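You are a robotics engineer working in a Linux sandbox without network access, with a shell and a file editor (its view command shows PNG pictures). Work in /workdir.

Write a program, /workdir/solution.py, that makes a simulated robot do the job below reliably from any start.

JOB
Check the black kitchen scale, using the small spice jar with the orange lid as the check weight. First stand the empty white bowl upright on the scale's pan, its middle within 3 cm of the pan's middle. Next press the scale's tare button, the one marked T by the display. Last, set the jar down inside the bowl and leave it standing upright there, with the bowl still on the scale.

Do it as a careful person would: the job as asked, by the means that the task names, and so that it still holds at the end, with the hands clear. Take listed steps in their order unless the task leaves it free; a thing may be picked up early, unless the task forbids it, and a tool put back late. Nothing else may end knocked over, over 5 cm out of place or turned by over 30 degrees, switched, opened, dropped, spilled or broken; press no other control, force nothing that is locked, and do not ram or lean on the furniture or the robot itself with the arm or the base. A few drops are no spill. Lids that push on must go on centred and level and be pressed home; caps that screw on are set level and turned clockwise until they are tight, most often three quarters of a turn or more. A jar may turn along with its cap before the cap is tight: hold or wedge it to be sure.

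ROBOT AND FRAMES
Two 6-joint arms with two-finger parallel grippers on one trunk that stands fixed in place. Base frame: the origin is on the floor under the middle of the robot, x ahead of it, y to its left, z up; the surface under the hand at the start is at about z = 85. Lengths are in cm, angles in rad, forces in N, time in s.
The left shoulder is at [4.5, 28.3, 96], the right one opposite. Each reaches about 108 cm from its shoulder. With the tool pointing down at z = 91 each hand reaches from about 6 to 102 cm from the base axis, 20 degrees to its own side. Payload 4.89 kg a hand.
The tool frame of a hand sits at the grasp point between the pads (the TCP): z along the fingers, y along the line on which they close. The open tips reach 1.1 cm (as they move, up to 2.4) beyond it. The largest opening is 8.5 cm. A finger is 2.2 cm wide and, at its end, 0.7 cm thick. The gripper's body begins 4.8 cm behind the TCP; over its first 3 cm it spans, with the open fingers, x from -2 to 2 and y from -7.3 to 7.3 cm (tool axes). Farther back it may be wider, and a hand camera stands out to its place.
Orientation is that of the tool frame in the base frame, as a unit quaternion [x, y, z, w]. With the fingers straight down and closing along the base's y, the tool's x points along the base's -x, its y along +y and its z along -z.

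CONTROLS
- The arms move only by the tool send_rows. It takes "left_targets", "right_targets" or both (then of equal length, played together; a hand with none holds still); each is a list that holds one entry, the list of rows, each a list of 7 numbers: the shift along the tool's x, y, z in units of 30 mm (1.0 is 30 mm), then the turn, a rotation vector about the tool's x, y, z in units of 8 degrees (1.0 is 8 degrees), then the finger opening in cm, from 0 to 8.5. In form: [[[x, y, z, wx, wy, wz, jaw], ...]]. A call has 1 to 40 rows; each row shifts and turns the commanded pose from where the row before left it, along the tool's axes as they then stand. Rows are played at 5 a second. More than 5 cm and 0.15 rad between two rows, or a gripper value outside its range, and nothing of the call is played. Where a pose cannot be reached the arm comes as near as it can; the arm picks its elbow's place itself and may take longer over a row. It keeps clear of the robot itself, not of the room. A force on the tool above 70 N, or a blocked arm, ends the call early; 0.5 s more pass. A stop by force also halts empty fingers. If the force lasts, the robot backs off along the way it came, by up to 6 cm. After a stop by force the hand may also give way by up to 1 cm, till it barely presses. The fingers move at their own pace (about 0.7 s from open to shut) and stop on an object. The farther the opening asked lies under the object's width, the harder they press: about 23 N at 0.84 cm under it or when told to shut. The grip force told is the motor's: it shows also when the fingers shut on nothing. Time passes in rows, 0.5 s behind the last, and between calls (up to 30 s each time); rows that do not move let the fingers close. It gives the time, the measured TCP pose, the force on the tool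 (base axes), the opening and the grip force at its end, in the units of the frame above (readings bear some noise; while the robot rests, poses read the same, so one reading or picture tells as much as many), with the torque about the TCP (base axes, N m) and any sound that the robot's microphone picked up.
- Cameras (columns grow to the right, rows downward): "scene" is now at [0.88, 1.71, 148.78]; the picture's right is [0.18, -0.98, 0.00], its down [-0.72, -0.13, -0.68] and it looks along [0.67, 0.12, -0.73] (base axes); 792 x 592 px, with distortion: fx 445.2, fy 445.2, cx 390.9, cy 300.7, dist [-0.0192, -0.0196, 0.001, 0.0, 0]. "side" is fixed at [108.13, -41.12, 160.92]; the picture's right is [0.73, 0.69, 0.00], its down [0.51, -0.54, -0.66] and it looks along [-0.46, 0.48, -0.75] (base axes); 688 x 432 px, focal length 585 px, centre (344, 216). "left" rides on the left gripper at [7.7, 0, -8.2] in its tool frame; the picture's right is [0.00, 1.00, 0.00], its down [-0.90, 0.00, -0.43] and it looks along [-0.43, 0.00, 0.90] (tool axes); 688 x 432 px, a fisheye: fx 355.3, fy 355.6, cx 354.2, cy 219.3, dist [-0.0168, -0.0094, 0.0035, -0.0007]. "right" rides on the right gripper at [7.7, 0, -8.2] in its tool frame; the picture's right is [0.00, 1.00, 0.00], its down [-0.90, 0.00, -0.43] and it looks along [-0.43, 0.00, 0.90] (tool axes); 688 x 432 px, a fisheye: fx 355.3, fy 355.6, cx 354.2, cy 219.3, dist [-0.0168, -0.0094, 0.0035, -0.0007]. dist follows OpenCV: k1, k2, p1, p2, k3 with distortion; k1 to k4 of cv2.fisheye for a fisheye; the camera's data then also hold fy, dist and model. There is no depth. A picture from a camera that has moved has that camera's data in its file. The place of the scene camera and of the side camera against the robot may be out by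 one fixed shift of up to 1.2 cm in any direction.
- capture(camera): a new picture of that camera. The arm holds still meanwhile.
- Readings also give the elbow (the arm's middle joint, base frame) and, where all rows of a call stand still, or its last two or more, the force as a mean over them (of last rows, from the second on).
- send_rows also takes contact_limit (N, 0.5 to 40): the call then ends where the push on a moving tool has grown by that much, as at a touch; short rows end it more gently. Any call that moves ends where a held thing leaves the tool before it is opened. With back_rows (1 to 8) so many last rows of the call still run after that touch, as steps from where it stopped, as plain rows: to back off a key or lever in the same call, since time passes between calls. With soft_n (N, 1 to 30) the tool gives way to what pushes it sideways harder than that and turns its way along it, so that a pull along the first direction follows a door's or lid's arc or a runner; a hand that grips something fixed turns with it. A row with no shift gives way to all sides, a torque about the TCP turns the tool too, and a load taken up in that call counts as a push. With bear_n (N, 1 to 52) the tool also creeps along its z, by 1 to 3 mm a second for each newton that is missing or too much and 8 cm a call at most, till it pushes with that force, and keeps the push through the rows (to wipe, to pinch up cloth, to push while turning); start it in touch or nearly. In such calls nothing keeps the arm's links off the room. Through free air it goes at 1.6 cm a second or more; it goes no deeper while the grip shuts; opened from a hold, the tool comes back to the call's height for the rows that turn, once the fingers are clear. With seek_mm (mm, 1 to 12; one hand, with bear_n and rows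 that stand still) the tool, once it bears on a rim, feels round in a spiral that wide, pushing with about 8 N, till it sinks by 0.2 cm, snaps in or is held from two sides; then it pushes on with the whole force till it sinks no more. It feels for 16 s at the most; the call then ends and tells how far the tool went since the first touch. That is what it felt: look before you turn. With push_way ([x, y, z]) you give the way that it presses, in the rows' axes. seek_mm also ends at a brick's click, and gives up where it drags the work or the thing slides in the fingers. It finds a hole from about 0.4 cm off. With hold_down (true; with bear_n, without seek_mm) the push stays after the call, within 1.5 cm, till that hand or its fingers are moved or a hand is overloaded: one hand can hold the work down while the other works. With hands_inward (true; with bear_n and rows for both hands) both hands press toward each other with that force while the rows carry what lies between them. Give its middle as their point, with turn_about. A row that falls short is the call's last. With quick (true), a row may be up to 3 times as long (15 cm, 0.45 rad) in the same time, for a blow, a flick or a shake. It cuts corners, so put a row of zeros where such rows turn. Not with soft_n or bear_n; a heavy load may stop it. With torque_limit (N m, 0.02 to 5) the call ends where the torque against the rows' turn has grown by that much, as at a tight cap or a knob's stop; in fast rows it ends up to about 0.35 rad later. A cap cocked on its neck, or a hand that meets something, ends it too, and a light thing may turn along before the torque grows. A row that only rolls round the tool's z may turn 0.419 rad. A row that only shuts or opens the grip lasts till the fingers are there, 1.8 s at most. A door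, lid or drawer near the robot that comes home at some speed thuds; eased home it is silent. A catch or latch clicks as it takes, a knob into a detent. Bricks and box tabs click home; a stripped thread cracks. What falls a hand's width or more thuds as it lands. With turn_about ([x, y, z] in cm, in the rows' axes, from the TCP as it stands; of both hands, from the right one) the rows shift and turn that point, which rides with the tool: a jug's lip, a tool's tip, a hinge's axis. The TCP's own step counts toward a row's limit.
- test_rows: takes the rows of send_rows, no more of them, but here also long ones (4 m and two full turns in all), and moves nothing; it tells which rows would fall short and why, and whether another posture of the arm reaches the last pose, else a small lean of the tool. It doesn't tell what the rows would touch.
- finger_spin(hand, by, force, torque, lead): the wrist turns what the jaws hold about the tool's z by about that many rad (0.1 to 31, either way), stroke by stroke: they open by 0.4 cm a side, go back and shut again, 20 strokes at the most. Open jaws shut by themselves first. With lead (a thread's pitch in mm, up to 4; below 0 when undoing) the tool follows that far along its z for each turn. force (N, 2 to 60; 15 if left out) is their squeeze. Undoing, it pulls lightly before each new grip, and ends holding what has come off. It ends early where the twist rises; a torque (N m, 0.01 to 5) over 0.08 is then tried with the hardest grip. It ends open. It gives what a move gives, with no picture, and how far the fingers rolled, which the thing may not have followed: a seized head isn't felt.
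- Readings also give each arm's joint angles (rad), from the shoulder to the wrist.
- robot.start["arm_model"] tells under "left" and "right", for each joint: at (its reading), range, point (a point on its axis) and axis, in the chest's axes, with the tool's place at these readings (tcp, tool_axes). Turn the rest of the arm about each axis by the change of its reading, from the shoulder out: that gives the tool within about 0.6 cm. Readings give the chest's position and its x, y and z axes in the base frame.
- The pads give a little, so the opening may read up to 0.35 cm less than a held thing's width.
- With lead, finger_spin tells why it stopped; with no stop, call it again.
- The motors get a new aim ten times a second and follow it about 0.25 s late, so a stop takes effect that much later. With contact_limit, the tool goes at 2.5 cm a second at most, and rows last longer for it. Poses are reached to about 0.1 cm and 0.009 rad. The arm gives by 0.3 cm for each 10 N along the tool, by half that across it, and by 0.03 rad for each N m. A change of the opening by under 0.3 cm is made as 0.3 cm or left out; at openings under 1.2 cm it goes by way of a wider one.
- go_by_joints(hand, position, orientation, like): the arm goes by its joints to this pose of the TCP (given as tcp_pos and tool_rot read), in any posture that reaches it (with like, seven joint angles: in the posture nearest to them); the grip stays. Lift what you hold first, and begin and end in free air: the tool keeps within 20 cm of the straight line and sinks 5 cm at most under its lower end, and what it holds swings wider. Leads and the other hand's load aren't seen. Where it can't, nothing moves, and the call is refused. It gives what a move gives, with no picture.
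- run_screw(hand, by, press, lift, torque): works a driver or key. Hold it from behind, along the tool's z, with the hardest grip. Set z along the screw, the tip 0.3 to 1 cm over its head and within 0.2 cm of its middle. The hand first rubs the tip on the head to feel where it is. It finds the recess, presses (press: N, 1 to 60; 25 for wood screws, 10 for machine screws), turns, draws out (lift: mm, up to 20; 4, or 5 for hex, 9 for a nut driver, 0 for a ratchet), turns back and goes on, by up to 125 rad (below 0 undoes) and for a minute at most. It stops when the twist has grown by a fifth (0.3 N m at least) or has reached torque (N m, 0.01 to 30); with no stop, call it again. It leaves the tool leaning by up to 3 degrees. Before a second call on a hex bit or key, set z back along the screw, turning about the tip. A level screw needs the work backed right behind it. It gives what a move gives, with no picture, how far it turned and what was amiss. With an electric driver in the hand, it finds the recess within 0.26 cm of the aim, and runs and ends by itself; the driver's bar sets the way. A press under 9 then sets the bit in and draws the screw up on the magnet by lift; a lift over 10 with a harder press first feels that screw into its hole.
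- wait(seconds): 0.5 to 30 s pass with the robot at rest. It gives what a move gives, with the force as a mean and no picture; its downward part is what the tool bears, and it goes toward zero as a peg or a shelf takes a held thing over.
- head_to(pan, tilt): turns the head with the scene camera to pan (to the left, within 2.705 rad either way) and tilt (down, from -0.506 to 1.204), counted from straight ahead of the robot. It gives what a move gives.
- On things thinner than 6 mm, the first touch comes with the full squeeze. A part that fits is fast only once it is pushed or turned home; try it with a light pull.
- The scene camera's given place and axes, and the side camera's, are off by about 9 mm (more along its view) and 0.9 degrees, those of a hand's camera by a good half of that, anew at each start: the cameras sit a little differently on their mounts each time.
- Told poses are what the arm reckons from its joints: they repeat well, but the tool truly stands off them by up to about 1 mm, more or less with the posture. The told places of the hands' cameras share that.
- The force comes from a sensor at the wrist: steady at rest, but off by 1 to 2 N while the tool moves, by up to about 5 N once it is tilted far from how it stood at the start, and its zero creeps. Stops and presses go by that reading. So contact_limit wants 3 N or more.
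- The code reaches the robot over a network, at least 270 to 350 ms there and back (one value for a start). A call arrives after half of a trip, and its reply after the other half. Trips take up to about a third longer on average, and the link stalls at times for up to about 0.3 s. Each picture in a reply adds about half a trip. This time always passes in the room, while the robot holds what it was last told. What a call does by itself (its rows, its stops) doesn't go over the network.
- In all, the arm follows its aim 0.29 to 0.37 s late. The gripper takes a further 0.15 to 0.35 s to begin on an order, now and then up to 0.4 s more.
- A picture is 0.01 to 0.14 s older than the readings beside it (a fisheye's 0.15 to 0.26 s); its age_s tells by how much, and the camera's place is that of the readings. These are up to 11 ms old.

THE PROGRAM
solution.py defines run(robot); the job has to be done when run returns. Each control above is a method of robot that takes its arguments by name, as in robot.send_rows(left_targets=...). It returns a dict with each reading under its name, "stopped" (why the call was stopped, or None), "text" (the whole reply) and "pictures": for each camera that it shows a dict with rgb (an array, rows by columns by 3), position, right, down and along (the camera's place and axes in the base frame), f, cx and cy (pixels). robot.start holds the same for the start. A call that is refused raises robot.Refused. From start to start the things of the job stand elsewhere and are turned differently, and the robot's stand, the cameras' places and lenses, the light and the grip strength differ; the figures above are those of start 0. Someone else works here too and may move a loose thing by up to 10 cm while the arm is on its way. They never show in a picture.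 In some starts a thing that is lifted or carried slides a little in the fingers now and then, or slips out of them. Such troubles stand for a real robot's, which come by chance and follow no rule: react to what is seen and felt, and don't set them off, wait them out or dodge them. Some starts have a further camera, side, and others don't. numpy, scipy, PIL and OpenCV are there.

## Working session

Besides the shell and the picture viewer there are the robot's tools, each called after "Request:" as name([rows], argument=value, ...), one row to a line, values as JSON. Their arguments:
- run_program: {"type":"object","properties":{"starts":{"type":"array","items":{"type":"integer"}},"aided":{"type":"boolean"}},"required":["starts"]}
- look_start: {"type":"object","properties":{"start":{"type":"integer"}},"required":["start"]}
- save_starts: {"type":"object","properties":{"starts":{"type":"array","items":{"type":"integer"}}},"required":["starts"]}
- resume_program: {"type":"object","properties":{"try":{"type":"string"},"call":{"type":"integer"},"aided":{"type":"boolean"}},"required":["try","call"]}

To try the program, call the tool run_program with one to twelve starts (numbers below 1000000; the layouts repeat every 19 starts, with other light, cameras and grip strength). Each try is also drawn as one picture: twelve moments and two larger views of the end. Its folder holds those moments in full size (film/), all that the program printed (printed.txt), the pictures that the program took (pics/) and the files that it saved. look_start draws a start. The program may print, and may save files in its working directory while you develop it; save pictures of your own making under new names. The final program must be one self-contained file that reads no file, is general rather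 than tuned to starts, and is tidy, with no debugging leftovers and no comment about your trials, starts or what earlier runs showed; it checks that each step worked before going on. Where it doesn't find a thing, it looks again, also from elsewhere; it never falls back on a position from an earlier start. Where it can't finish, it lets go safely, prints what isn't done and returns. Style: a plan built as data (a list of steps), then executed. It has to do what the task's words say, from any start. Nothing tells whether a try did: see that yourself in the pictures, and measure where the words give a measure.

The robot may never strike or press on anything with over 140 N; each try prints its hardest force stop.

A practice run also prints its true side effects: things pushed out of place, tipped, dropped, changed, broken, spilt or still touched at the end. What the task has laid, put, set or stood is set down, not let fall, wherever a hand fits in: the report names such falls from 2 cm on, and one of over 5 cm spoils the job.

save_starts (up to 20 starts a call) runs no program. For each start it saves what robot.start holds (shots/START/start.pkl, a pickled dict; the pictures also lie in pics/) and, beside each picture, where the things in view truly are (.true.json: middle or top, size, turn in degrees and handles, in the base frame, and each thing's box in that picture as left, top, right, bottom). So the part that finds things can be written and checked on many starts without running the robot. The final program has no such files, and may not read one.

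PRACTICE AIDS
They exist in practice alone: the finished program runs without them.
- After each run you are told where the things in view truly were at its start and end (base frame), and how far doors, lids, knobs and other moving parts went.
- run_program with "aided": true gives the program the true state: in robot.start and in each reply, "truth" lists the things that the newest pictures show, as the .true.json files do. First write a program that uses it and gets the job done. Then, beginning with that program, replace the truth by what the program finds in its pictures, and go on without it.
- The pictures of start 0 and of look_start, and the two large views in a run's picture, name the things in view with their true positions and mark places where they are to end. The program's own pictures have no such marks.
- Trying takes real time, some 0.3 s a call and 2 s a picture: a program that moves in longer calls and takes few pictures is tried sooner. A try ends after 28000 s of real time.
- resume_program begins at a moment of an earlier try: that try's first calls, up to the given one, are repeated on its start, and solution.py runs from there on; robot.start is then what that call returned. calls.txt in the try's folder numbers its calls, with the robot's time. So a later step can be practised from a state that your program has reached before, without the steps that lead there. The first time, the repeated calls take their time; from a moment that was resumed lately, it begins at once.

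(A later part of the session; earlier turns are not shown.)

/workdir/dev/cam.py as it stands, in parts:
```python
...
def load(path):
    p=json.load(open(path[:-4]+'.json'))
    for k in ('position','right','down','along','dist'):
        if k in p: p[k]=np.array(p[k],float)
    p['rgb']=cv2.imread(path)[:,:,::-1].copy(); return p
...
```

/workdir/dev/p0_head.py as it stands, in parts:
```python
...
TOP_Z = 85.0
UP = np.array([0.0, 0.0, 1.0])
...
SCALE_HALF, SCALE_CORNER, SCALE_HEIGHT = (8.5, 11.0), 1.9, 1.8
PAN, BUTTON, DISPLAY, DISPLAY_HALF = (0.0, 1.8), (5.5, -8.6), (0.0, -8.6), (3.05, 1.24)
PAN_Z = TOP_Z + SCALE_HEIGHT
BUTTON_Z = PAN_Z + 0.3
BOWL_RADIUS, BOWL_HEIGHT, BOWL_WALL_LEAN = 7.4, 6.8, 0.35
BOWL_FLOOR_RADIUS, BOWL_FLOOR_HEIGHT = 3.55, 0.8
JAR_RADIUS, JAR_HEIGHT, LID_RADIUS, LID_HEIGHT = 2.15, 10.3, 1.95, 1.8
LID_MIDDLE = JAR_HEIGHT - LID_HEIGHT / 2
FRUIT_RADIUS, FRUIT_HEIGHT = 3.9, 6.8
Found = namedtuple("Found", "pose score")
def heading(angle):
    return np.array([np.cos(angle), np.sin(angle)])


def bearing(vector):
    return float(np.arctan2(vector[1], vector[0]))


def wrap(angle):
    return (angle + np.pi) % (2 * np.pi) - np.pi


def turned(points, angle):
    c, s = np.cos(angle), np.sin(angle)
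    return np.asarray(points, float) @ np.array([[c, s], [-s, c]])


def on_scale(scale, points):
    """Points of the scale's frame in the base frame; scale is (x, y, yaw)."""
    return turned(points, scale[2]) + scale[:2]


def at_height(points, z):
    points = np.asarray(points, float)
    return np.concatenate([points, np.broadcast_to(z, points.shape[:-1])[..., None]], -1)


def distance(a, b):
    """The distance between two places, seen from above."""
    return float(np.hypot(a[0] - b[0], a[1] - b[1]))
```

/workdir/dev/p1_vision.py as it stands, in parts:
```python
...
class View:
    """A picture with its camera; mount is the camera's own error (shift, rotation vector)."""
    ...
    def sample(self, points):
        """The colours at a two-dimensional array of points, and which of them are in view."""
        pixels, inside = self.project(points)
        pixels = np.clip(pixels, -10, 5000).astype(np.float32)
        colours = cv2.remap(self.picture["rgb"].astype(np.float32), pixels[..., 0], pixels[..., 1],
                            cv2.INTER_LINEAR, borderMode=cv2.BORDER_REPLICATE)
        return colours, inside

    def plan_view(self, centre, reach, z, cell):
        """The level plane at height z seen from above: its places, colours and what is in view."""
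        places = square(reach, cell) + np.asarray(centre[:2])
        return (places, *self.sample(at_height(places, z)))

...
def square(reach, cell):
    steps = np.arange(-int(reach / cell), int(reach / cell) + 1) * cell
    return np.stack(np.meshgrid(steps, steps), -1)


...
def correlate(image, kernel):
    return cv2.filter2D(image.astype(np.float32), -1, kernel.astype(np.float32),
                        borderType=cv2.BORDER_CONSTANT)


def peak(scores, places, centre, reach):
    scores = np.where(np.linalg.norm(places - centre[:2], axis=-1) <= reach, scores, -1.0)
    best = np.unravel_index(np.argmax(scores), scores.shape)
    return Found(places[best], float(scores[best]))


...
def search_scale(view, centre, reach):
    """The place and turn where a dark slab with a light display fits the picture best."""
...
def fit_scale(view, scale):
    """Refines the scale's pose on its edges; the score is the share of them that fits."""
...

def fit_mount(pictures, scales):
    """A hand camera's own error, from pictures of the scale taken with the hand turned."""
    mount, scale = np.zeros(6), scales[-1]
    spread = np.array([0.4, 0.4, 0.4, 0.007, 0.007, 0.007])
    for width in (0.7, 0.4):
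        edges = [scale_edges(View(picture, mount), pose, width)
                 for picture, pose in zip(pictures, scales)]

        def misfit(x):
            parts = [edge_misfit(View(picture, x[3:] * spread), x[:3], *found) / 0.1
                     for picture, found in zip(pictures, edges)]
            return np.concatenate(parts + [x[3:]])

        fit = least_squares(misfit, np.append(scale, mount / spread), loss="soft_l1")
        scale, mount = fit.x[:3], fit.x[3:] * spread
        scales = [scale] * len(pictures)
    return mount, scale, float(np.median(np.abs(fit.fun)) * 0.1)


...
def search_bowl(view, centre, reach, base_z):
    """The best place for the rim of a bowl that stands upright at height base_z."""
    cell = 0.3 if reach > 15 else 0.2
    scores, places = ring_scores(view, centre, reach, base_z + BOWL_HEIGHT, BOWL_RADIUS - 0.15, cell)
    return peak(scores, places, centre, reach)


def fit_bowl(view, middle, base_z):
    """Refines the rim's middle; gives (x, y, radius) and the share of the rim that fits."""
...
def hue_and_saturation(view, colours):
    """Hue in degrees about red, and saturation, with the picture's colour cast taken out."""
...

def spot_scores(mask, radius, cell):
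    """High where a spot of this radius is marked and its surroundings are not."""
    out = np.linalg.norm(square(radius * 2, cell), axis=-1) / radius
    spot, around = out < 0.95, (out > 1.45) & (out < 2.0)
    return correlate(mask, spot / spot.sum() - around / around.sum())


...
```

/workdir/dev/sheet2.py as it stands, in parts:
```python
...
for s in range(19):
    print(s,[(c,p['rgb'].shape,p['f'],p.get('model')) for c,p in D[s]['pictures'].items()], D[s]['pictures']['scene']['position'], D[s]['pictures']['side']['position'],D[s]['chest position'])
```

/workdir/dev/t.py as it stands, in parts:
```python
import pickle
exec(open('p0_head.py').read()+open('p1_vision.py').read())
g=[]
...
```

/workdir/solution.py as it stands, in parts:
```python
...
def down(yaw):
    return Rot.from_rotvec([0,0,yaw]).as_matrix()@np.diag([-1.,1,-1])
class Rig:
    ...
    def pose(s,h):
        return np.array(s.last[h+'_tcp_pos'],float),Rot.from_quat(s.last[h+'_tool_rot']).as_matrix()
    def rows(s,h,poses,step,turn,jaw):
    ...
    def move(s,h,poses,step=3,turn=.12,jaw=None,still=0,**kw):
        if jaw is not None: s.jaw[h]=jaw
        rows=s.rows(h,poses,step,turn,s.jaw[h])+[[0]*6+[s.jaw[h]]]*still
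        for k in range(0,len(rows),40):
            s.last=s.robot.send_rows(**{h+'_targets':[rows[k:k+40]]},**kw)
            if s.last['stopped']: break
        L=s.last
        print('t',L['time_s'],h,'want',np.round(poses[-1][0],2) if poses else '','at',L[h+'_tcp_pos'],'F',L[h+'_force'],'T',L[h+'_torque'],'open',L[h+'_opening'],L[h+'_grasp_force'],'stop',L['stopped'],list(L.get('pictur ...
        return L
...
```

View /workdir/dev/a.png

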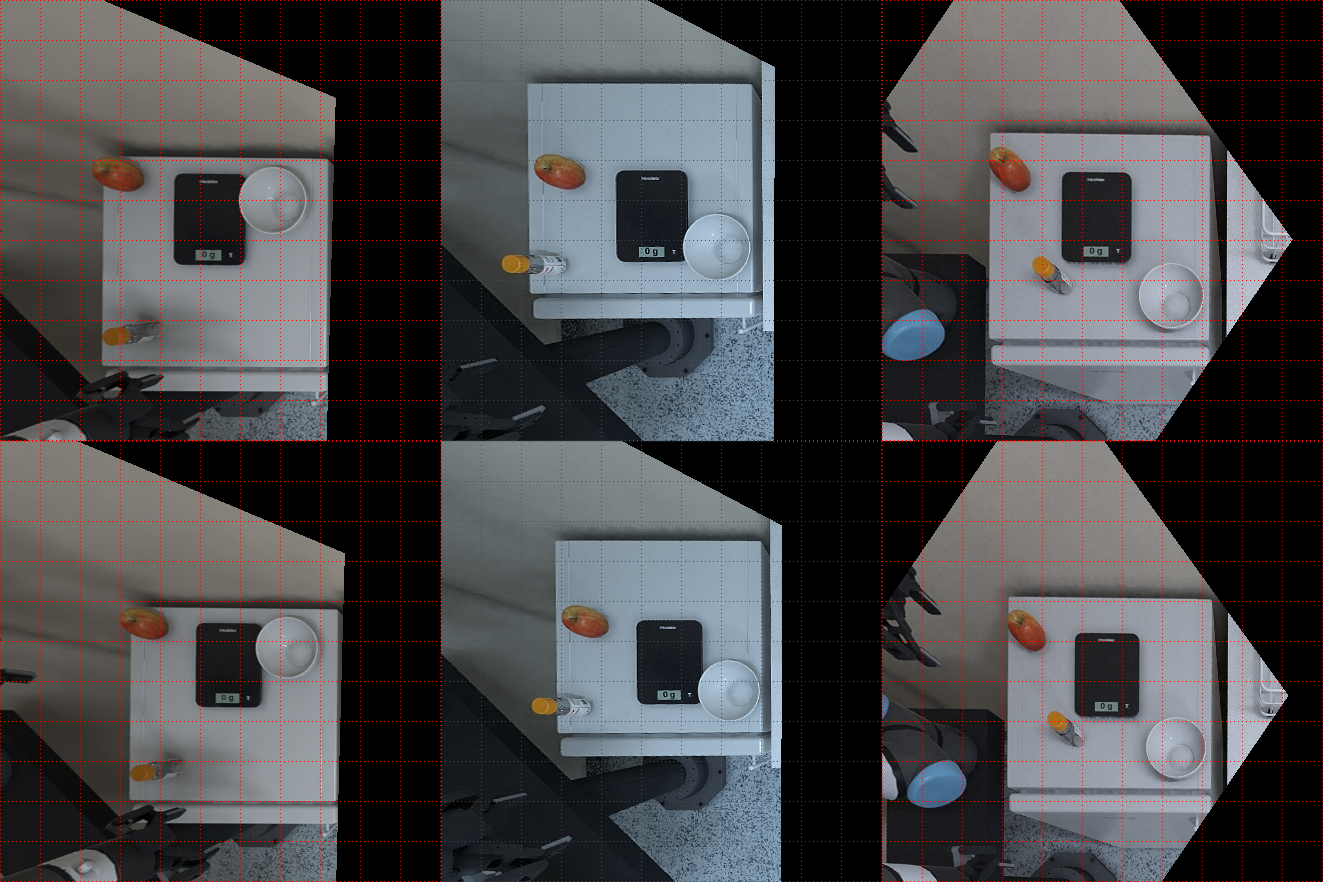

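```bash
cd /workdir/dev; python3 - <<'E'
s=open('p1_vision.py').read()
a=s.index('def spot_scores'); 
s=s[:a]+'''def spot_scores(marked, others, radius, cell):
    """High where a spot of this radius is marked and few of the others lie round it."""
    out = np.linalg.norm(square(radius * 2, cell), axis=-1) / radius
    spot, around = out < 0.95, (out > 1.45) & (out < 2.0)
    return correlate(marked, spot / spot.sum()) - correlate(others, around / around.sum())


def search_lid(view, centre, reach, z):
    """The orange lid, taken to lie at height z: (x, y, seen size over expected size)."""
    cell = 0.3 if reach > 15 else 0.1
    places, colours, inside = view.plan_view(centre, reach + 5, z, cell)
    hue, saturation = hue_and_saturation(view, colours)
    orange = inside & (hue > 21) & (hue < 46)
    warm = inside & (hue > -20) & (hue < 60) & (saturation > 0.35)
    scores = spot_scores(orange * np.clip((saturation - 0.1) / 0.35, 0, 1), warm, LID_RADIUS, cell)
    place, score = peak(scores, places, centre, reach)
    near = np.linalg.norm(places - place, axis=-1)
    least = max(0.25, 0.5 * np.percentile(saturation[near < LID_RADIUS + 0.3], 80))
    count, labels, stats, _ = cv2.connectedComponentsWithStats(
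        (orange & (saturation > least) & (near < 4.5)).astype(np.uint8), connectivity=4)
    if count < 2:
        return Found(np.append(place, 0.0), 0.0)
    blob = places[labels == 1 + np.argmax(stats[1:, cv2.CC_STAT_AREA])]
    moments = cv2.moments(cv2.convexHull(blob.astype(np.float32)))
    if moments["m00"] < 1:
        return Found(np.append(place, 0.0), 0.0)
    place = np.array([moments["m10"], moments["m01"]]) / moments["m00"]
    slant = np.linalg.norm(view.slant(at_height(place, z)))
    size = moments["m00"] / (np.pi * LID_RADIUS ** 2 + 2 * LID_RADIUS * LID_HEIGHT * slant)
    return Found(np.append(place, size), score)


def search_fruit(view, centre, reach):
    """A red fruit on the top: nothing to handle, only to keep clear of."""
    cell = 0.4
    places, colours, inside = view.plan_view(centre, reach + 8, TOP_Z + FRUIT_HEIGHT / 2, cell)
    hue, saturation = hue_and_saturation(view, colours)
    red = inside * (saturation > 0.4) * np.where(np.abs(hue) < 21, 1.0, 0.5 * (np.abs(hue) < 60))
    return peak(spot_scores(red, red, FRUIT_RADIUS, cell), places, centre, reach)


def display_text_width(view, scale):
    """How wide the display's text is, or None where it cannot be read."""
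    cell = 0.05
    across, up = (np.arange(0.2 - half, half - 0.2, cell) for half in DISPLAY_HALF)
    places = on_scale(scale, np.stack(np.meshgrid(across, up), -1) + DISPLAY)
    colours, inside = view.sample(at_height(places, PAN_Z))
    light = cv2.GaussianBlur(colours.mean(-1), (0, 0), 1.0)
    ground = cv2.morphologyEx(light, cv2.MORPH_CLOSE, np.ones((15, 15), np.uint8))
    ink = (1 - light / (ground + 1.0))[4:-4]
    if not inside.all() or ink.max() < 0.2 or ground.max() > 250 or ground.min() < 0.45 * ground.max():
        return None
    columns = np.flatnonzero(np.sum(ink > 0.45 * ink.max(), 0) >= 3)
    return float((columns[-1] - columns[0]) * cell) if len(columns) else None

'''
open('p1_vision.py','w').write(s)
E
cat > p2_arm.py <<'E'

# ---------------------------------------------------------------- moving

class Trouble(Exception):
    """Something did not go as planned; the step may be tried again."""


class Pose(namedtuple("Pose", "position yaw pitch lean", defaults=(0.0, 0.0))):
    """A hand that points down. Its camera faces the bearing yaw; pitch swings the fingers that
    way, lean swings them along the line on which they close."""

    @property
    def axes(self):
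        turn = Rotation.from_euler("ZYX", [self.yaw, -self.pitch, self.lean]).as_matrix()
        return turn * [-1.0, 1.0, -1.0]

    def shifted(self, by):
        return self._replace(position=self.position + by)

    def backed(self, by):
        return self.shifted(-by * self.axes[:, 2])

    def at_least(self, z):
        return self.shifted(UP * max(0.0, z - self.position[2]))

    def towards(self, other, share):
        return Pose(*(a + (b - a) * share for a, b in zip(self, other)))


def spin(axis, angle):
    cross = np.array([[0, -axis[2], axis[1]], [axis[2], 0, -axis[0]], [-axis[1], axis[0], 0]])
    return np.eye(3) + np.sin(angle) * cross + (1 - np.cos(angle)) * cross @ cross


def hand_spheres(opening):
    """The hand as spheres (x, y, z, radius) in the tool frame."""
    spheres = [(0, 0, -8.7, 4.2), (0, 0, -14, 4.5), (0, 0, -20, 4.5), (7.7, 0, -8.2, 2.8), (-5, 0, -11, 2.8)]
    for side in (-1, 1):
        spheres += [(0, side * (opening / 2 + 0.2), 1.2, 1.1), (0, side * (opening / 2 + 0.7), -1.3, 1.4),
                    (0, side * (opening / 3 + 2.4), -4, 1.8), (0, side * (opening / 8 + 4.2), -6.8, 2.1)]
    return np.array(spheres, float)


class Arm:
    """One arm: its kinematics, its motions and its camera."""

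    def __init__(self, robot, hand):
        self.robot, self.hand, self.reading = robot, hand, robot.start
        model = robot.start["arm_model"][hand]
        chest, chest_axes = np.array(robot.start["chest position"]), np.array(robot.start["chest axes"])
        real = np.any(model["axis"], axis=1)
        self.zero, self.range = np.array(model["at"])[real], np.array(model["range"])[real]
        self.points = chest + np.array(model["point"])[real] @ chest_axes
        self.joint_axes = np.array(model["axis"])[real] @ chest_axes
        self.tcp = chest + np.array(model["tcp"]) @ chest_axes
        self.tool_axes = (np.array(model["tool_axes"]) @ chest_axes).T
        self.base = self.points[0]
        self.jaw = min(self.opening, 8.5)
        self.mount, self.calibrated = np.zeros(6), False
        camera, pose = self.view(), self.pose
        self.camera_place = (camera.position - pose.position) @ pose.axes
        self.camera_axes = pose.axes.T @ camera.axes

    @property
    def opening(self):
        return self.reading[self.hand + "_opening"]

    @property
    def pose(self):
        axes = Rotation.from_quat(self.reading[self.hand + "_tool_rot"]).as_matrix()
        yaw, pitch, lean = Rotation.from_matrix(axes * [-1.0, 1.0, -1.0]).as_euler("ZYX")
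        return self.unwound(Pose(np.array(self.reading[self.hand + "_tcp_pos"], float), yaw, -pitch, lean))

    def facing(self, place):
        """The yaw at which the wrist is in the middle of its range with the hand at a place."""
        side_offset = (self.tcp - self.base) @ self.joint_axes[1]
        return bearing(place[:2] - self.base[:2]) - np.arcsin(
            np.clip(side_offset / max(distance(place, self.base), 1.0), -1, 1))

    def unwound(self, pose):
        middle = self.facing(pose.position)
        return pose._replace(yaw=middle + wrap(pose.yaw - middle))

    def forward(self, joints):
        turn, shift, points, axes = np.eye(3), np.zeros(3), [], []
        for point, axis, angle in zip(self.points, self.joint_axes, joints - self.zero):
            points.append(turn @ point + shift)
            axes.append(turn @ axis)
            turn = turn @ spin(axis, angle)
            shift = points[-1] - turn @ point
        return turn @ self.tcp + shift, turn @ self.tool_axes, np.array(points), np.array(axes)

    def solve(self, pose):
        """Joint angles for a pose and the links as spheres, or None where it is out of reach."""
        joints, goal = self.zero.copy(), pose.axes
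        swing = self.facing(pose.position) - self.facing(self.tcp)
        joints[0] += swing * self.joint_axes[0, 2]
        joints[5] = wrap(pose.yaw - self.facing(pose.position)) * self.joint_axes[5, 2]
        for _ in range(14):
            tcp, tool, points, axes = self.forward(joints)
            error = np.append(pose.position - tcp, 30 * Rotation.from_matrix(goal @ tool.T).as_rotvec())
            if np.linalg.norm(error) < 0.05:
                break
            jacobian = np.vstack([np.cross(axes, tcp - points).T, 30 * axes.T])
            step = np.linalg.solve(jacobian.T @ jacobian + np.eye(6), jacobian.T @ error)
            joints += step / max(1.0, np.abs(step).max() / 0.5)
        else:
            return None
        if np.any(joints < self.range[:, 0] + 0.15) or np.any(joints > self.range[:, 1] - 0.15):
            return None
        links = [(*points[2], 7.5), (*(points[2] + points[3]) / 2, 5.0), (*points[3], 7.0), (*points[4], 6.5)]
        return joints, np.array(links)

    def rows(self, poses, step):
        rows, last = [], self.pose
        for goal in map(self.unwound, poses):
            angle = np.abs(np.subtract(goal[1:], last[1:])).sum()
            length = np.linalg.norm(goal.position - last.position)
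            count = max(1, int(np.ceil(max(length / step, angle / min(0.12, 0.05 * step + 0.02)))))
            way = [last.towards(goal, i / count) for i in range(count + 1)]
            for a, b in zip(way, way[1:]):
                turn = Rotation.from_matrix(a.axes.T @ b.axes).as_rotvec(degrees=True)
                rows.append([*((b.position - a.position) @ a.axes / 3.0), *(turn / 8.0), self.jaw])
            last = goal
        return np.array(rows).tolist()

    def send(self, rows, **options):
        """Plays rows; gives the reason why they were stopped, or None."""
        for first in range(0, len(rows), 40):
            self.reading = self.robot.send_rows(**{self.hand + "_targets": [rows[first:first + 40]]}, **options)
            if self.reading["stopped"]:
                return self.reading["stopped"]
        return None

    def move(self, *poses, step=3.0):
        """Goes through poses in straight lines, by step cm a row."""
        stopped = self.send(self.rows(poses, step))
        if stopped:
            raise Trouble(stopped)
        if np.linalg.norm(self.pose.position - poses[-1].position) > 0.8:
            raise Trouble(f"the {self.hand} hand did not get where it was sent")

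    def feel(self, pose, force, step):
        """Goes towards a pose until the push has grown by force; tells whether it was stopped."""
        return bool(self.send(self.rows([pose], step), contact_limit=force))

    def grip(self, jaw):
        self.jaw = jaw
        self.send([[0.0] * 6 + [jaw]] * 3)

    def travel(self, goal, z):
        """Goes to a pose by a way that stays above height z."""
        here = self.pose
        way = [here.at_least(z), goal.at_least(z), goal]
        self.move(*(b for a, b in zip([here] + way, way) if b is goal or a.position is not b.position))

    def view(self):
        return View(self.robot.capture(camera=self.hand)["pictures"][self.hand], self.mount)

    def viewpoint(self, target, yaw, pitch, span):
        """The pose from which the camera has a target span cm off, a little above the fingers."""
        pose = Pose(np.zeros(3), yaw, pitch)
        sight = self.camera_axes @ [0.0, -np.sin(0.1), np.cos(0.1)]
        return pose.shifted(target - pose.axes @ (self.camera_place + span * sight))

E
cat > p3_job.py <<'E'

# ---------------------------------------------------------------- the job

TRAVEL_Z = TOP_Z + 18.5
RIM_GRIP_RADIUS, RIM_GRIP_DEPTH, RIM_OPENING = 6.95, 0.7, 4.5
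JAR_GRIP_HEIGHT, JAR_OPENING = 7.2, 8.0
FINGER_TIP = 2.3


def rim_grip(middle, base_z, direction, side):
    """The pose that pinches a bowl's wall at this bearing from its middle."""
    place = at_height(middle[:2] + RIM_GRIP_RADIUS * heading(direction), base_z + BOWL_HEIGHT - RIM_GRIP_DEPTH)
    return Pose(place, direction - side * np.pi / 2, 0.0, -side * BOWL_WALL_LEAN)


def clearance(spheres, posts):
    """The least gap between spheres (x, y, z, radius) and upright posts (x, y, radius, top)."""
    gaps = [np.hypot(np.maximum(np.hypot(*(spheres[:, :2] - (x, y)).T) - radius, 0),
                     np.maximum(spheres[:, 2] - top, 0)) - spheres[:, 3] for x, y, radius, top in posts]
    return float(np.min(gaps)) if gaps else np.inf


def crowding(gap, wanted):
    return 8 * max(0.0, 1 - gap / wanted) ** 2 + (100.0 if gap < 0.4 else 0.0)


class Job:
    """What is known of the things, and the actions and checks that the plan is made of."""

    def __init__(self, robot):
        self.robot = robot
        self.arms = [Arm(robot, hand) for hand in ("left", "right")]
        self.arm = None
        self.scale = self.bowl = self.jar = self.fruit = None

    # Room and reach

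    def support_z(self, place):
        local = turned(place[:2] - self.scale[:2], -self.scale[2])
        return PAN_Z if np.all(np.abs(local) < SCALE_HALF) else TOP_Z

    def posts(self, without=None):
        """The things that stand about, as upright posts."""
        things = (("bowl", self.bowl, BOWL_RADIUS + 0.1, BOWL_HEIGHT), ("jar", self.jar, JAR_RADIUS, JAR_HEIGHT),
                  ("fruit", self.fruit, FRUIT_RADIUS, FRUIT_HEIGHT))
        return [(*place[:2], radius, self.support_z(place) + height) for name, place, radius, height in things
                if place is not None and name != without]

    def wall_gap(self, spheres):
        """A wall may stand close behind the scale, or behind what stands farther back."""
        back = heading(self.scale[2] + np.pi / 2)
        wall = max([self.scale[:2] @ back + SCALE_HALF[1] + 7]
                   + [np.dot((x, y), back) + radius + 4 for x, y, radius, _ in self.posts()])
        return float(np.min(wall - spheres[:, :2] @ back - spheres[:, 3]))

    def cost(self, arm, pose, opening=8.5, without=None):
        """How awkward a pose is, for the arm's joints and for the room it leaves."""
        solved = arm.solve(pose)
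        if solved is None:
            return np.inf
        joints, links = solved
        hand = hand_spheres(opening)
        hand[:, :3] = pose.position + hand[:, :3] @ pose.axes.T
        spheres = np.vstack([hand, links])
        strain = 40 * max(0.0, 0.7 - joints[2]) ** 2 + 0.15 * joints[5] ** 2 + 8 * max(0.0, abs(joints[5]) - 2.3)
        return (strain + crowding(clearance(spheres, self.posts(without)), 3.5)
                + 0.3 * max(0.0, 5 - self.wall_gap(spheres)) ** 2)

    def cheapest(self, choices, what):
        """Of (cost, arm, ...) the best, keeping to the arm in use where that does about as well."""
        best = min(choices, key=lambda choice: choice[0] + (0 if choice[1] is self.arm else 6))
        if best[0] > 95:
            raise Trouble(f"there is no room or reach to {what}")
        return best[1:]

    def park(self, arm):
        outward = np.sign(arm.base[1])
        places = [at_height(arm.base[:2] + 36 * heading(outward * angle), TOP_Z + 32) for angle in (0.15, -0.15, -0.45)]
        poses = [Pose(place, arm.facing(place)) for place in places]
        arm.travel(min(poses, key=lambda pose: self.cost(arm, pose) + 0.05 * abs(pose.position[1] - outward * 50)),
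                   TRAVEL_Z)

    def use(self, arm):
        """Makes an arm the working one; tells whether that is a change."""
        if arm is self.arm:
            return False
        self.park(next(other for other in self.arms if other is not arm))
        self.arm = arm
        if not arm.calibrated:
            self.calibrate()
        return True

    # Looking

    def look(self, place, z, yaw=None, span=27.0):
        """A hand camera picture of a place, from near this yaw."""
        arm, target = self.arm, at_height(place[:2], z)
        yaw = arm.facing(target) if yaw is None else yaw
        choices = []
        for turn in np.radians([0, -25, 25, -50, 50, -80, 80, -120, 120]):
            for pitch in (0.0, 0.25, 0.5):
                pose = arm.viewpoint(target, yaw + turn, pitch, span).at_least(TRAVEL_Z)
                choices.append((self.cost(arm, pose) + 5 * abs(turn) + 8 * pitch, arm, pose))
        _, pose = self.cheapest(choices, "look from above")
        arm.jaw = 8.5
        arm.travel(pose, TRAVEL_Z)
        return arm.view()

    def spot(self, name, view, centre, reach):
        """A thing's pose as this picture shows it, with a score that is over 0.5 for a likely find."""
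        if name == "scale":
            rough = search_scale(view, centre, reach)
            fine = fit_scale(view, rough.pose)
            return Found(fine.pose, (rough.score + fine.score) / 2)
        if name == "bowl":
            finds = [Found(None, 0.0)]
            for z in (TOP_Z, PAN_Z):
                rough = search_bowl(view, centre, reach, z)
                fine = fit_bowl(view, rough.pose, z)
                if self.support_z(fine.pose) == z and distance(fine.pose, self.scale) < 42:
                    finds.append(Found(fine.pose[:2], (rough.score + fine.score) / 2 - abs(fine.pose[2] - BOWL_RADIUS) / 4))
            return max(finds, key=lambda found: found.score)
        if name == "jar":
            found = search_lid(view, centre, reach, TOP_Z + LID_MIDDLE)
            return Found(found.pose[:2], found.score - max(0.0, abs(found.pose[2] - 1) - 0.15))
        return search_fruit(view, centre, reach)

    def note(self, names, views):
        """Takes the best find of each named thing in any of the views."""
        for name in names:
            if name != "scale" and self.scale is None:
                return
            centre, reach = (np.array([60.0, 0.0]), 80) if name == "scale" else (self.scale, 42)
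            best = max((self.spot(name, view, centre, reach) for view in views), key=lambda found: found.score)
            if best.score > 0.55:
                setattr(self, name, best.pose)

    def overviews(self):
        """Fresh pictures of the whole top from one place after another."""
        yield [View(self.robot.capture(camera=name)["pictures"][name]) for name in self.robot.start["pictures"]
               if name not in ("left", "right")] + [arm.view() for arm in self.arms]
        if self.arm is not None:
            for offset, turn in (((0, -8), 0.0), ((-14, -14), 0.6), ((14, -14), -0.6), ((-14, 2), -0.4), ((14, 2), 0.4)):
                place = on_scale(self.scale, offset)
                yield [self.look(place, TOP_Z, self.arm.facing(place) + turn, span=40.0)]
        else:
            for pan in (0.0, 0.6, -0.6):
                self.robot.head_to(pan=pan, tilt=0.85)
                yield [View(self.robot.capture(camera="scene")["pictures"]["scene"])]
            for arm in self.arms:
                here = arm.pose
                inward = at_height(arm.base[:2] - here.position[:2], 0.0)
                drawn_in = here.shifted(6 * inward / np.linalg.norm(inward)).at_least(TOP_Z + 36)
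                for turn in (0.0, 0.8, -0.8):
                    arm.move(drawn_in._replace(yaw=here.yaw + turn))
                    yield [arm.view()]

    def search(self, *names):
        """Looks about until the named things are found."""
        for name in names:
            setattr(self, name, None)
        for views in self.overviews():
            self.note([name for name in names if getattr(self, name) is None], views)
            if all(getattr(self, name) is not None for name in names):
                return
        raise Trouble("not found: " + ", ".join(name for name in names if getattr(self, name) is None))

    def locate(self, name):
        """Measures a thing's pose from close by, from several sides if need be."""
        z, enough = {"scale": (PAN_Z, 0.6), "bowl": (TOP_Z + BOWL_HEIGHT, 0.65), "jar": (TOP_Z + LID_MIDDLE, 0.65)}[name]
        for attempt, turn in enumerate((0.0, 0.8, -0.8, 0.0, 1.3, -1.3)):
            if getattr(self, name) is None or (attempt == 3 and name != "scale"):
                self.search(name)
            guess = getattr(self, name)
            view = self.look(guess, z, self.arm.facing(guess) + turn, 22.0 if name == "jar" else 27.0)
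            found = self.spot(name, view, guess, 14)
            self.note(["fruit"], [view])
            if found.score > enough:
                setattr(self, name, found.pose)
                if distance(found.pose, guess) < 5:
                    return view
        raise Trouble(f"the {name} cannot be made out from close by")

    def calibrate(self):
        """Measures the working hand's camera against the scale, seen with the hand turned."""
        arm, pictures, scales = self.arm, [], []
        for turn, span in ((1.0, 30.0), (-1.0, 27.0), (0.0, 33.0), (1.7, 27.0), (-1.7, 30.0), (0.5, 27.0), (-0.5, 33.0)):
            view = self.look(self.scale, PAN_Z, arm.facing(self.scale) + turn, span)
            found = self.spot("scale", view, self.scale, 14)
            if found.score < 0.55:
                continue
            if scales and (distance(found.pose, scales[-1]) > 2.5 or abs(wrap(found.pose[2] - scales[-1][2])) > 0.1):
                pictures, scales = [], []
            self.scale = found.pose
            pictures.append(view.picture)
            scales.append(found.pose)
            if len(pictures) >= 3:
                mount, scale, misfit = fit_mount(pictures, scales)
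                if misfit < 0.08:
                    arm.mount, arm.calibrated, self.scale = mount, True, scale
                    return
        if not pictures:
            self.arm = None
            self.search("scale")
            raise Trouble("the scale was not where it first seemed to be")

    # Finding the things

    def survey(self):
        if self.scale is None:
            self.note(["scale", "bowl", "jar", "fruit"], [View(p) for p in self.robot.start["pictures"].values()])
        if self.scale is None:
            self.search("scale")
        missing = [name for name in ("bowl", "jar") if getattr(self, name) is None]
        if missing:
            self.use(min(self.arms, key=lambda arm: distance(arm.base, self.scale)))
            self.search(*missing)

    def all_found(self):
        return all(place is not None for place in (self.scale, self.bowl, self.jar))

    # The bowl

    @property
    def pan(self):
        return on_scale(self.scale, PAN)

    def carry_way(self, start, start_z, pick, put, side, lift):
        """The hand's poses while the bowl goes from its place to above the pan."""
        turn = self.unwinding(pick, put)
        return [rim_grip(start + (self.pan - start) * s, TOP_Z + lift, pick + turn * s, side)
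                for s in np.linspace(0, 1, 7)]

    @staticmethod
    def unwinding(pick, put):
        return wrap(put - pick)

    def plan_bowl(self):
        """The arm, the bearings of the grip on the rim before and after, the hand's side, the lift."""
        directions = np.radians(np.arange(0, 360, 15))
        base_z, posts = self.support_z(self.bowl), self.posts("bowl")
        lifts = {}
        for lift in (4.3, 8.5, 12.0):
            way = np.linspace(self.bowl, self.pan, 9)
            gap = min([np.min(np.hypot(*(way - (x, y)).T)) - radius - BOWL_RADIUS
                       for x, y, radius, top in posts if top > TOP_Z + lift - 1] + [np.inf])
            ends = min([min(distance(self.bowl, post), distance(self.pan, post)) - post[2] - BOWL_RADIUS
                        for post in posts] + [1.5])
            lifts[lift] = gap > ends - 0.3
        lift = next((lift for lift, free in lifts.items() if free), 12.0)
        choices = [(np.inf, None)]
        for arm in self.arms:
            for side in (1, -1):
                def both(middle, z):
                    grips = [rim_grip(middle, z, direction, side) for direction in directions]
                    costs = [self.cost(arm, grip, RIM_OPENING, "bowl") for grip in grips]
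                    return np.array([cost + 0.5 * self.cost(arm, grip.backed(6).at_least(TRAVEL_Z), RIM_OPENING, "bowl")
                                     if cost < 95 else np.inf for cost, grip in zip(costs, grips)])
                turns = np.abs(wrap(directions[None] - directions[:, None]))
                pairs = both(self.bowl, base_z)[:, None] + both(self.pan, PAN_Z)[None] + 1.5 * turns + 100 * (turns > 1.9)
                for i, j in zip(*np.unravel_index(np.argsort(pairs, None)[:6], pairs.shape)):
                    if pairs[i, j] < 95:
                        way = self.carry_way(self.bowl, base_z, directions[i], directions[j], side, lift)
                        on_the_way = max(self.cost(arm, pose, 0.5, "bowl") for pose in way)
                        choices.append((pairs[i, j] + on_the_way, arm, directions[i], directions[j], side, lift))
        return self.cheapest(choices, "carry the bowl")

    def take_bowl(self):
        """Pinches the bowl's wall, watching on the way in that the bowl is still there."""
        self.use(self.plan_bowl()[0])
        self.locate("bowl")
        arm, pick, put, side, lift = self.plan_bowl()
        if self.use(arm):
            self.locate("bowl")
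        base_z = self.support_z(self.bowl)
        arm.jaw = RIM_OPENING
        arm.travel(rim_grip(self.bowl, base_z, pick, side).backed(8), TRAVEL_Z)
        for back in (4.5, 0.0, None):
            seen = self.spot("bowl", arm.view(), self.bowl, 13)
            if seen.score < 0.35 or distance(seen.pose, self.bowl) > (1.5 if back is not None else 1.0):
                self.bowl = seen.pose if seen.score > 0.5 else self.bowl
                raise Trouble("the bowl is not where it was")
            if back is not None:
                self.bowl = seen.pose
                if arm.feel(rim_grip(self.bowl, base_z, pick, side).backed(back), 4.0, 0.5):
                    raise Trouble("a finger touched something on the way to the bowl")
        arm.grip(0.0)
        return pick, put, side, lift

    def move_bowl(self):
        pick, put, side, lift = self.take_bowl()
        arm = self.arm
        way = self.carry_way(self.bowl, None, pick, put, side, lift)
        arm.move(way[0], step=0.7)
        arm.view()
        arm.move(*way[1:], step=1.2)
        arm.view()
        self.bowl = self.pan
        arm.feel(rim_grip(self.pan, PAN_Z - 1.0, put, side), 4.0, 0.25)
        arm.view()
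        arm.grip(3.5)
        arm.move(arm.pose.backed(6), step=1.0)

    def bowl_on_pan(self):
        self.locate("bowl")
        return distance(self.bowl, self.pan) < 1.5

    # The tare button

    def plan_press(self):
        button = at_height(on_scale(self.scale, BUTTON), BUTTON_Z + FINGER_TIP)
        choices = []
        for arm in self.arms:
            for turn in np.radians(np.arange(-180, 180, 15)):
                pose = Pose(button, bearing(self.bowl - button[:2]) + turn)
                cost = self.cost(arm, pose, 0.0) + 0.5 * self.cost(arm, pose.shifted(8 * UP), 0.0)
                choices.append((cost + 2 * abs(turn), arm, pose))
        return self.cheapest(choices, "press the tare button")

    def read_display(self):
        """Whether the display shows zero; None where it cannot be read from any side."""
        front = self.scale[2] + np.pi / 2
        for turn in (0.3, -0.5, 1.0, -1.1):
            view = self.look(on_scale(self.scale, (1.5, -7.0)), PAN_Z, front + turn)
            found = fit_scale(view, self.scale)
            if found.score > 0.4:
                self.scale = found.pose
                width = display_text_width(view, found.pose)
                if width is not None:
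                    return width < 3.5
        return None

    def press_tare(self):
        self.use(self.plan_press()[0])
        self.read_display()
        arm, pose = self.plan_press()
        arm.grip(0.0)
        arm.travel(pose.shifted(8 * UP), TRAVEL_Z - 4)
        arm.view()
        arm.feel(pose.shifted(1.0 * UP), 5.0, 0.5)
        arm.feel(pose.shifted(-1.5 * UP), 12.0, 0.15)
        arm.move(pose.shifted(9 * UP), step=1.5)

    def tare_taken(self):
        return self.read_display()

    # The jar

    def plan_jar(self):
        """The arm and its poses where it takes the jar and where it stands it in the bowl."""
        floor_z = PAN_Z + BOWL_FLOOR_HEIGHT
        yaws = np.radians(np.arange(-180, 180, 15))
        choices = []
        for arm in self.arms:
            for pitch in (0.0, 0.3):
                def best(place, z, without):
                    poses = [Pose(at_height(place, z + JAR_GRIP_HEIGHT), yaw, pitch) for yaw in yaws]
                    return min(((self.cost(arm, pose, JAR_OPENING, without)
                                 + 0.5 * self.cost(arm, pose.at_least(TRAVEL_Z), JAR_OPENING, without), pose)
                                for pose in poses), key=lambda choice: choice[0])
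                (take_cost, take), (put_cost, put) = best(self.jar, TOP_Z, "jar"), best(self.bowl, floor_z, "bowl")
                choices.append((take_cost + put_cost + 15 * pitch, arm, take, put))
        return self.cheapest(choices, "move the jar")

    def take_jar(self):
        self.use(self.plan_jar()[0])
        self.locate("jar")
        arm, take, put = self.plan_jar()
        if self.use(arm):
            self.locate("jar")
        arm.jaw = JAR_OPENING
        arm.travel(take.shifted(9 * UP), TRAVEL_Z)
        for above in (5.5, 0.0, None):
            seen = self.spot("jar", arm.view(), self.jar, 13)
            if seen.score < 0.5 or distance(seen.pose, self.jar) > (1.5 if above is not None else 0.7):
                self.jar = seen.pose if seen.score > 0.5 else self.jar
                raise Trouble("the jar is not where it was")
            if above is not None:
                self.jar = seen.pose
                take = take._replace(position=at_height(self.jar, take.position[2]))
                if arm.feel(take.shifted(above * UP), 4.0, 0.5):
                    raise Trouble("a finger touched something on the way to the jar")
        arm.grip(0.0)
        if not 3.3 < arm.opening < 4.9:
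            raise Trouble("the fingers did not close on the jar")
        return take, put

    def move_jar(self):
        take, put = self.take_jar()
        arm = self.arm
        z = PAN_Z + BOWL_HEIGHT + JAR_GRIP_HEIGHT + 2.0
        arm.move(take.at_least(z), step=1.2)
        arm.view()
        arm.move(put.at_least(z), step=1.5)
        arm.view()
        self.jar = self.bowl
        arm.feel(put.shifted(1.2 * UP), 4.0, 0.5)
        arm.view()
        arm.feel(put.shifted(-1.0 * UP), 4.0, 0.15)
        arm.view()
        arm.grip(7.0)
        arm.move(arm.pose.shifted(10 * UP), step=1.2)

    def jar_in_bowl(self):
        view = self.look(self.bowl, PAN_Z + 8)
        view = self.look(self.bowl, PAN_Z + 8, self.arm.facing(self.bowl) + 1)
        return True

    def let_go(self):
        arm = self.arm
        if arm is None:
            return
        if arm.jaw < 1:
            if arm.opening > 0.05:
                arm.feel(arm.pose.shifted(-12 * UP), 4.0, 0.3)
            arm.grip(min(arm.opening + 3.0, 8.5))
        here = arm.pose
        arm.move(here.backed(5), here.backed(5).at_least(TRAVEL_Z), step=1.5)


Step = namedtuple("Step", "name act check tries")

PLAN = [
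    Step("find the scale, the bowl and the jar", Job.survey, Job.all_found, 2),
    Step("stand the bowl on the pan", Job.move_bowl, Job.bowl_on_pan, 6),
    Step("press the tare button", Job.press_tare, Job.tare_taken, 4),
    Step("stand the jar in the bowl", Job.move_jar, Job.jar_in_bowl, 4),
]


def carry_out(job, step):
    for _ in range(step.tries):
        try:
            step.act(job)
            if step.check(job):
                return True
            print(f"{step.name}: the check failed")
        except (Trouble, job.robot.Refused) as trouble:
            print(f"{step.name}: {trouble}")
            job.let_go()
    return False


def run(robot):
    job = Job(robot)
    for index, step in enumerate(PLAN):
        if not carry_out(job, step):
            print("Not done: " + "; ".join(later.name for later in PLAN[index:]))
            return
        print(f"Done: {step.name}")
E
cat > p9_dev.py <<'E'

# ---- practice-only tracing
_run = run
_T = {}
class _Proxy:
    def __init__(s, robot):
        s._r = robot; s.start = robot.start; s.Refused = robot.Refused; s.n = 0; s._truth(robot.start)
    def _truth(s, r):
        for o in r.get('truth') or []:
            if 'centre' in o: _T[o['name']] = o
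    def __getattr__(s, name):
        f = getattr(s._r, name)
        def call(**kw):
            r = f(**kw); s.n += 1; s._truth(r)
            if name == 'send_rows':
                h = 'left' if 'left_targets' in kw else 'right'
                heard = [l for l in r['text'].split('\n') if l.startswith('heard')]
                print('  #%d t%.1f %s n%d cl%s' % (s.n, r['time_s'], h[0], len(kw[h + '_targets'][0]), kw.get('contact_limit', '')), r[h + '_tcp_pos'], 'F', r[h + '_force'], 'T', r[h + '_torque'], 'op', r[h + '_opening'], r[h + '_grasp_force'], 'j', r[h+'_joint angles'][3], r[h+'_joint angles'][6], heard or '', (r['stopped'] or '')[:150])
            elif name == 'capture':
                print('  #%d cap' % s.n, kw['camera'], [(k[:6], _T[k]['centre'], _T[k]['tilt']) for k in ('cereal bowl', 'spice jar') if any(o['name'] == k for o in r.get('truth') or [])] or '')
            return r
        return call
_N = {'scale': 'kitchen scale', 'bowl': 'cereal bowl', 'jar': 'lid', 'fruit': 'apple'}
_spot = Job.spot
def _sp(self, name, view, centre, reach, *a, **k):
    f = _spot(self, name, view, centre, reach, *a, **k)
    if name != 'fruit':
        e = distance(f.pose, _T[_N[name]]['centre']) if _N[name] in _T and f.pose is not None else -1
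        print('    spot', name, 'r%d' % reach, None if f.pose is None else np.round(f.pose, 2), 'score %.2f' % f.score, 'err %.2f' % e)
    return f
Job.spot = _sp
def _wrap(name):
    f = globals()[name]
    def g(*a, **k):
        r = f(*a, **k); print('    ' + name, [np.round(x, 3) for x in r] if isinstance(r, tuple) else r); return r
    globals()[name] = g
for _n in ('fit_mount', 'display_text_width'): _wrap(_n)
_ch = Job.cheapest
def _c(self, choices, what):
    r = _ch(self, choices, what)
    if not what.startswith('look'):
        print('    plan', what, r[0].hand, [np.round(np.hstack(x), 2) if isinstance(x, tuple) else np.round(x, 2) for x in r[1:]], 'costs', [round(float(min([c[0] for c in choices if c[1] is a] + [999])), 1) for a in self.arms])
    return r
Job.cheapest = _c
def run(robot):
    np.set_printoptions(suppress=True, linewidth=200)
    _run(_Proxy(robot))
E
cat > mk.sh <<'E'
cd /workdir/dev; cat p0_head.py p1_vision.py p2_arm.py p3_job.py > final.py
if [ "$1" = final ]; then cp final.py ../solution.py; else cat final.py p9_dev.py $1 > ../solution.py; fi
python3 -m py_compile ../solution.py
E
sh mk.sh
cat > tp.py <<'E'
import pickle,time,sys,json,glob
exec(open('final.py').read())
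class R:
    def __init__(s,d): s.start=d
    def capture(s,camera): return s.start
def tr(s):
    T={}
    for f in glob.glob(f'../shots/{s}/pics/*.true.json'):
        for o in json.load(open(f))['things']:
            if 'centre' in o: T[o['name']]=o
    return T
def mk(s):
    j=Job(R(pickle.load(open(f'../shots/{s}/start.pkl','rb')))); T=tr(s)
    j.scale=np.array([*T['kitchen scale']['centre'][:2],np.radians(T['kitchen scale']['yaw'])]); j.bowl=np.array(T['cereal bowl']['centre'][:2]); j.jar=np.array(T['lid']['centre'][:2]); j.fruit=np.array(T['apple']['centre'][:2])
    return j
if __name__=='__main__':
  ch=Job.cheapest
  def c(self,choices,what):
    print([round(float(min([c[0] for c in choices if c[1] is a]+[999])),1) for a in self.arms],end=' '); return ch(self,choices,what)
  Job.cheapest=c
  for s in range(19):
    j=mk(s); t=time.time(); print(s,end=' ')
    r=j.plan_bowl(); print(r[0].hand[0],np.degrees(r[1:3]).round(),r[3:],end=' | '); j.arm=r[0]; j.bowl=j.pan
    r=j.plan_press(); print(r[0].hand[0],round(np.degrees(r[1].yaw)),end=' | '); j.arm=r[0]
    r=j.plan_jar(); print(r[0].hand[0],round(np.degrees(r[1].yaw)),round(np.degrees(r[2].yaw)),r[1].pitch,'%.1fs'%(time.time()-t))
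E
python3 tp.py
```

```text
0 [1.0, 0.5] r [240. 240.] (-1, 4.3) | [2.1, 1.6] r 73 | [0.7, 4.7] r 30 30 0.3 1.1s
1 [0.3, 0.4] l [210. 210.] (-1, 4.3) | [2.0, 999.0] l 73 | [0.2, 999.0] l -15 -15 0.0 1.2s
2 [0.0, 999.0] l [270. 270.] (-1, 4.3) | [2.3, 999.0] l 118 | [4.5, 999.0] l 30 30 0.3 1.1s
3 [0.1, 0.2] l [225. 225.] (-1, 4.3) | [2.1, 1.6] l 73 | [0.4, 5.7] l 0 -15 0.0 1.1s
4 [0.1, 0.8] l [225. 225.] (-1, 4.3) | [2.1, 999.0] l 73 | [0.7, 999.0] l 30 0 0.0 1.3s
5 [0.7, 0.2] r [255. 255.] (-1, 4.3) | [2.1, 1.7] r 73 | [1.3, 4.5] r 30 30 0.3 1.1s
6 [0.8, 0.0] r [270. 270.] (-1, 4.3) | [2.3, 1.7] r 73 | [4.6, 0.0] r 30 15 0.0 1.0s
7 [0.8, 0.0] r [270. 270.] (-1, 4.3) | [2.2, 1.7] r 73 | [3.6, 0.0] r 45 30 0.0 1.0s
8 [0.8, 0.0] r [270. 270.] (-1, 4.3) | [2.1, 1.7] r 73 | [2.1, 3.8] r 45 30 0.0 1.0s
9 [1.0, 0.4] r [240. 240.] (-1, 4.3) | [2.1, 1.7] r 73 | [2.1, 3.3] r 30 30 0.0 1.0s
10 [1.2, 0.0] r [270. 270.] (-1, 4.3) | [2.2, 1.7] r 73 | [4.5, 0.2] r -15 30 0.0 0.9s
11 [1.3, 0.0] r [270. 270.] (-1, 4.3) | [2.2, 1.7] r 73 | [5.3, 0.5] r 105 15 0.0 0.9s
12 [0.0, 999.0] l [285. 285.] (-1, 4.3) | [2.1, 999.0] l 118 | [0.0, 999.0] l 30 45 0.0 1.2s
13 [1.0, 0.4] r [240. 240.] (-1, 4.3) | [2.1, 1.7] r 73 | [1.6, 4.5] r 15 30 0.3 1.0s
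14 [0.0, 999.0] l [285. 285.] (-1, 4.3) | [2.1, 999.0] l 118 | [0.2, 999.0] l 15 30 0.0 1.2s
15 [0.7, 0.0] r [270. 270.] (-1, 4.3) | [2.2, 1.7] r 73 | [4.5, 0.0] r 30 30 0.0 0.9s
16 [0.0, 999.0] l [285. 285.] (-1, 4.3) | [2.1, 999.0] l 118 | [0.7, 999.0] l 45 30 0.0 1.2s
17 [0.0, 0.2] l [240. 240.] (-1, 4.3) | [2.0, 2.5] l 73 | [0.1, 999.0] l -30 -15 0.0 1.1s
18 [0.9, 0.0] r [270. 270.] (-1, 4.3) | [2.1, 1.7] r 73 | [1.0, 4.5] r 15 30 0.3 1.1s
```

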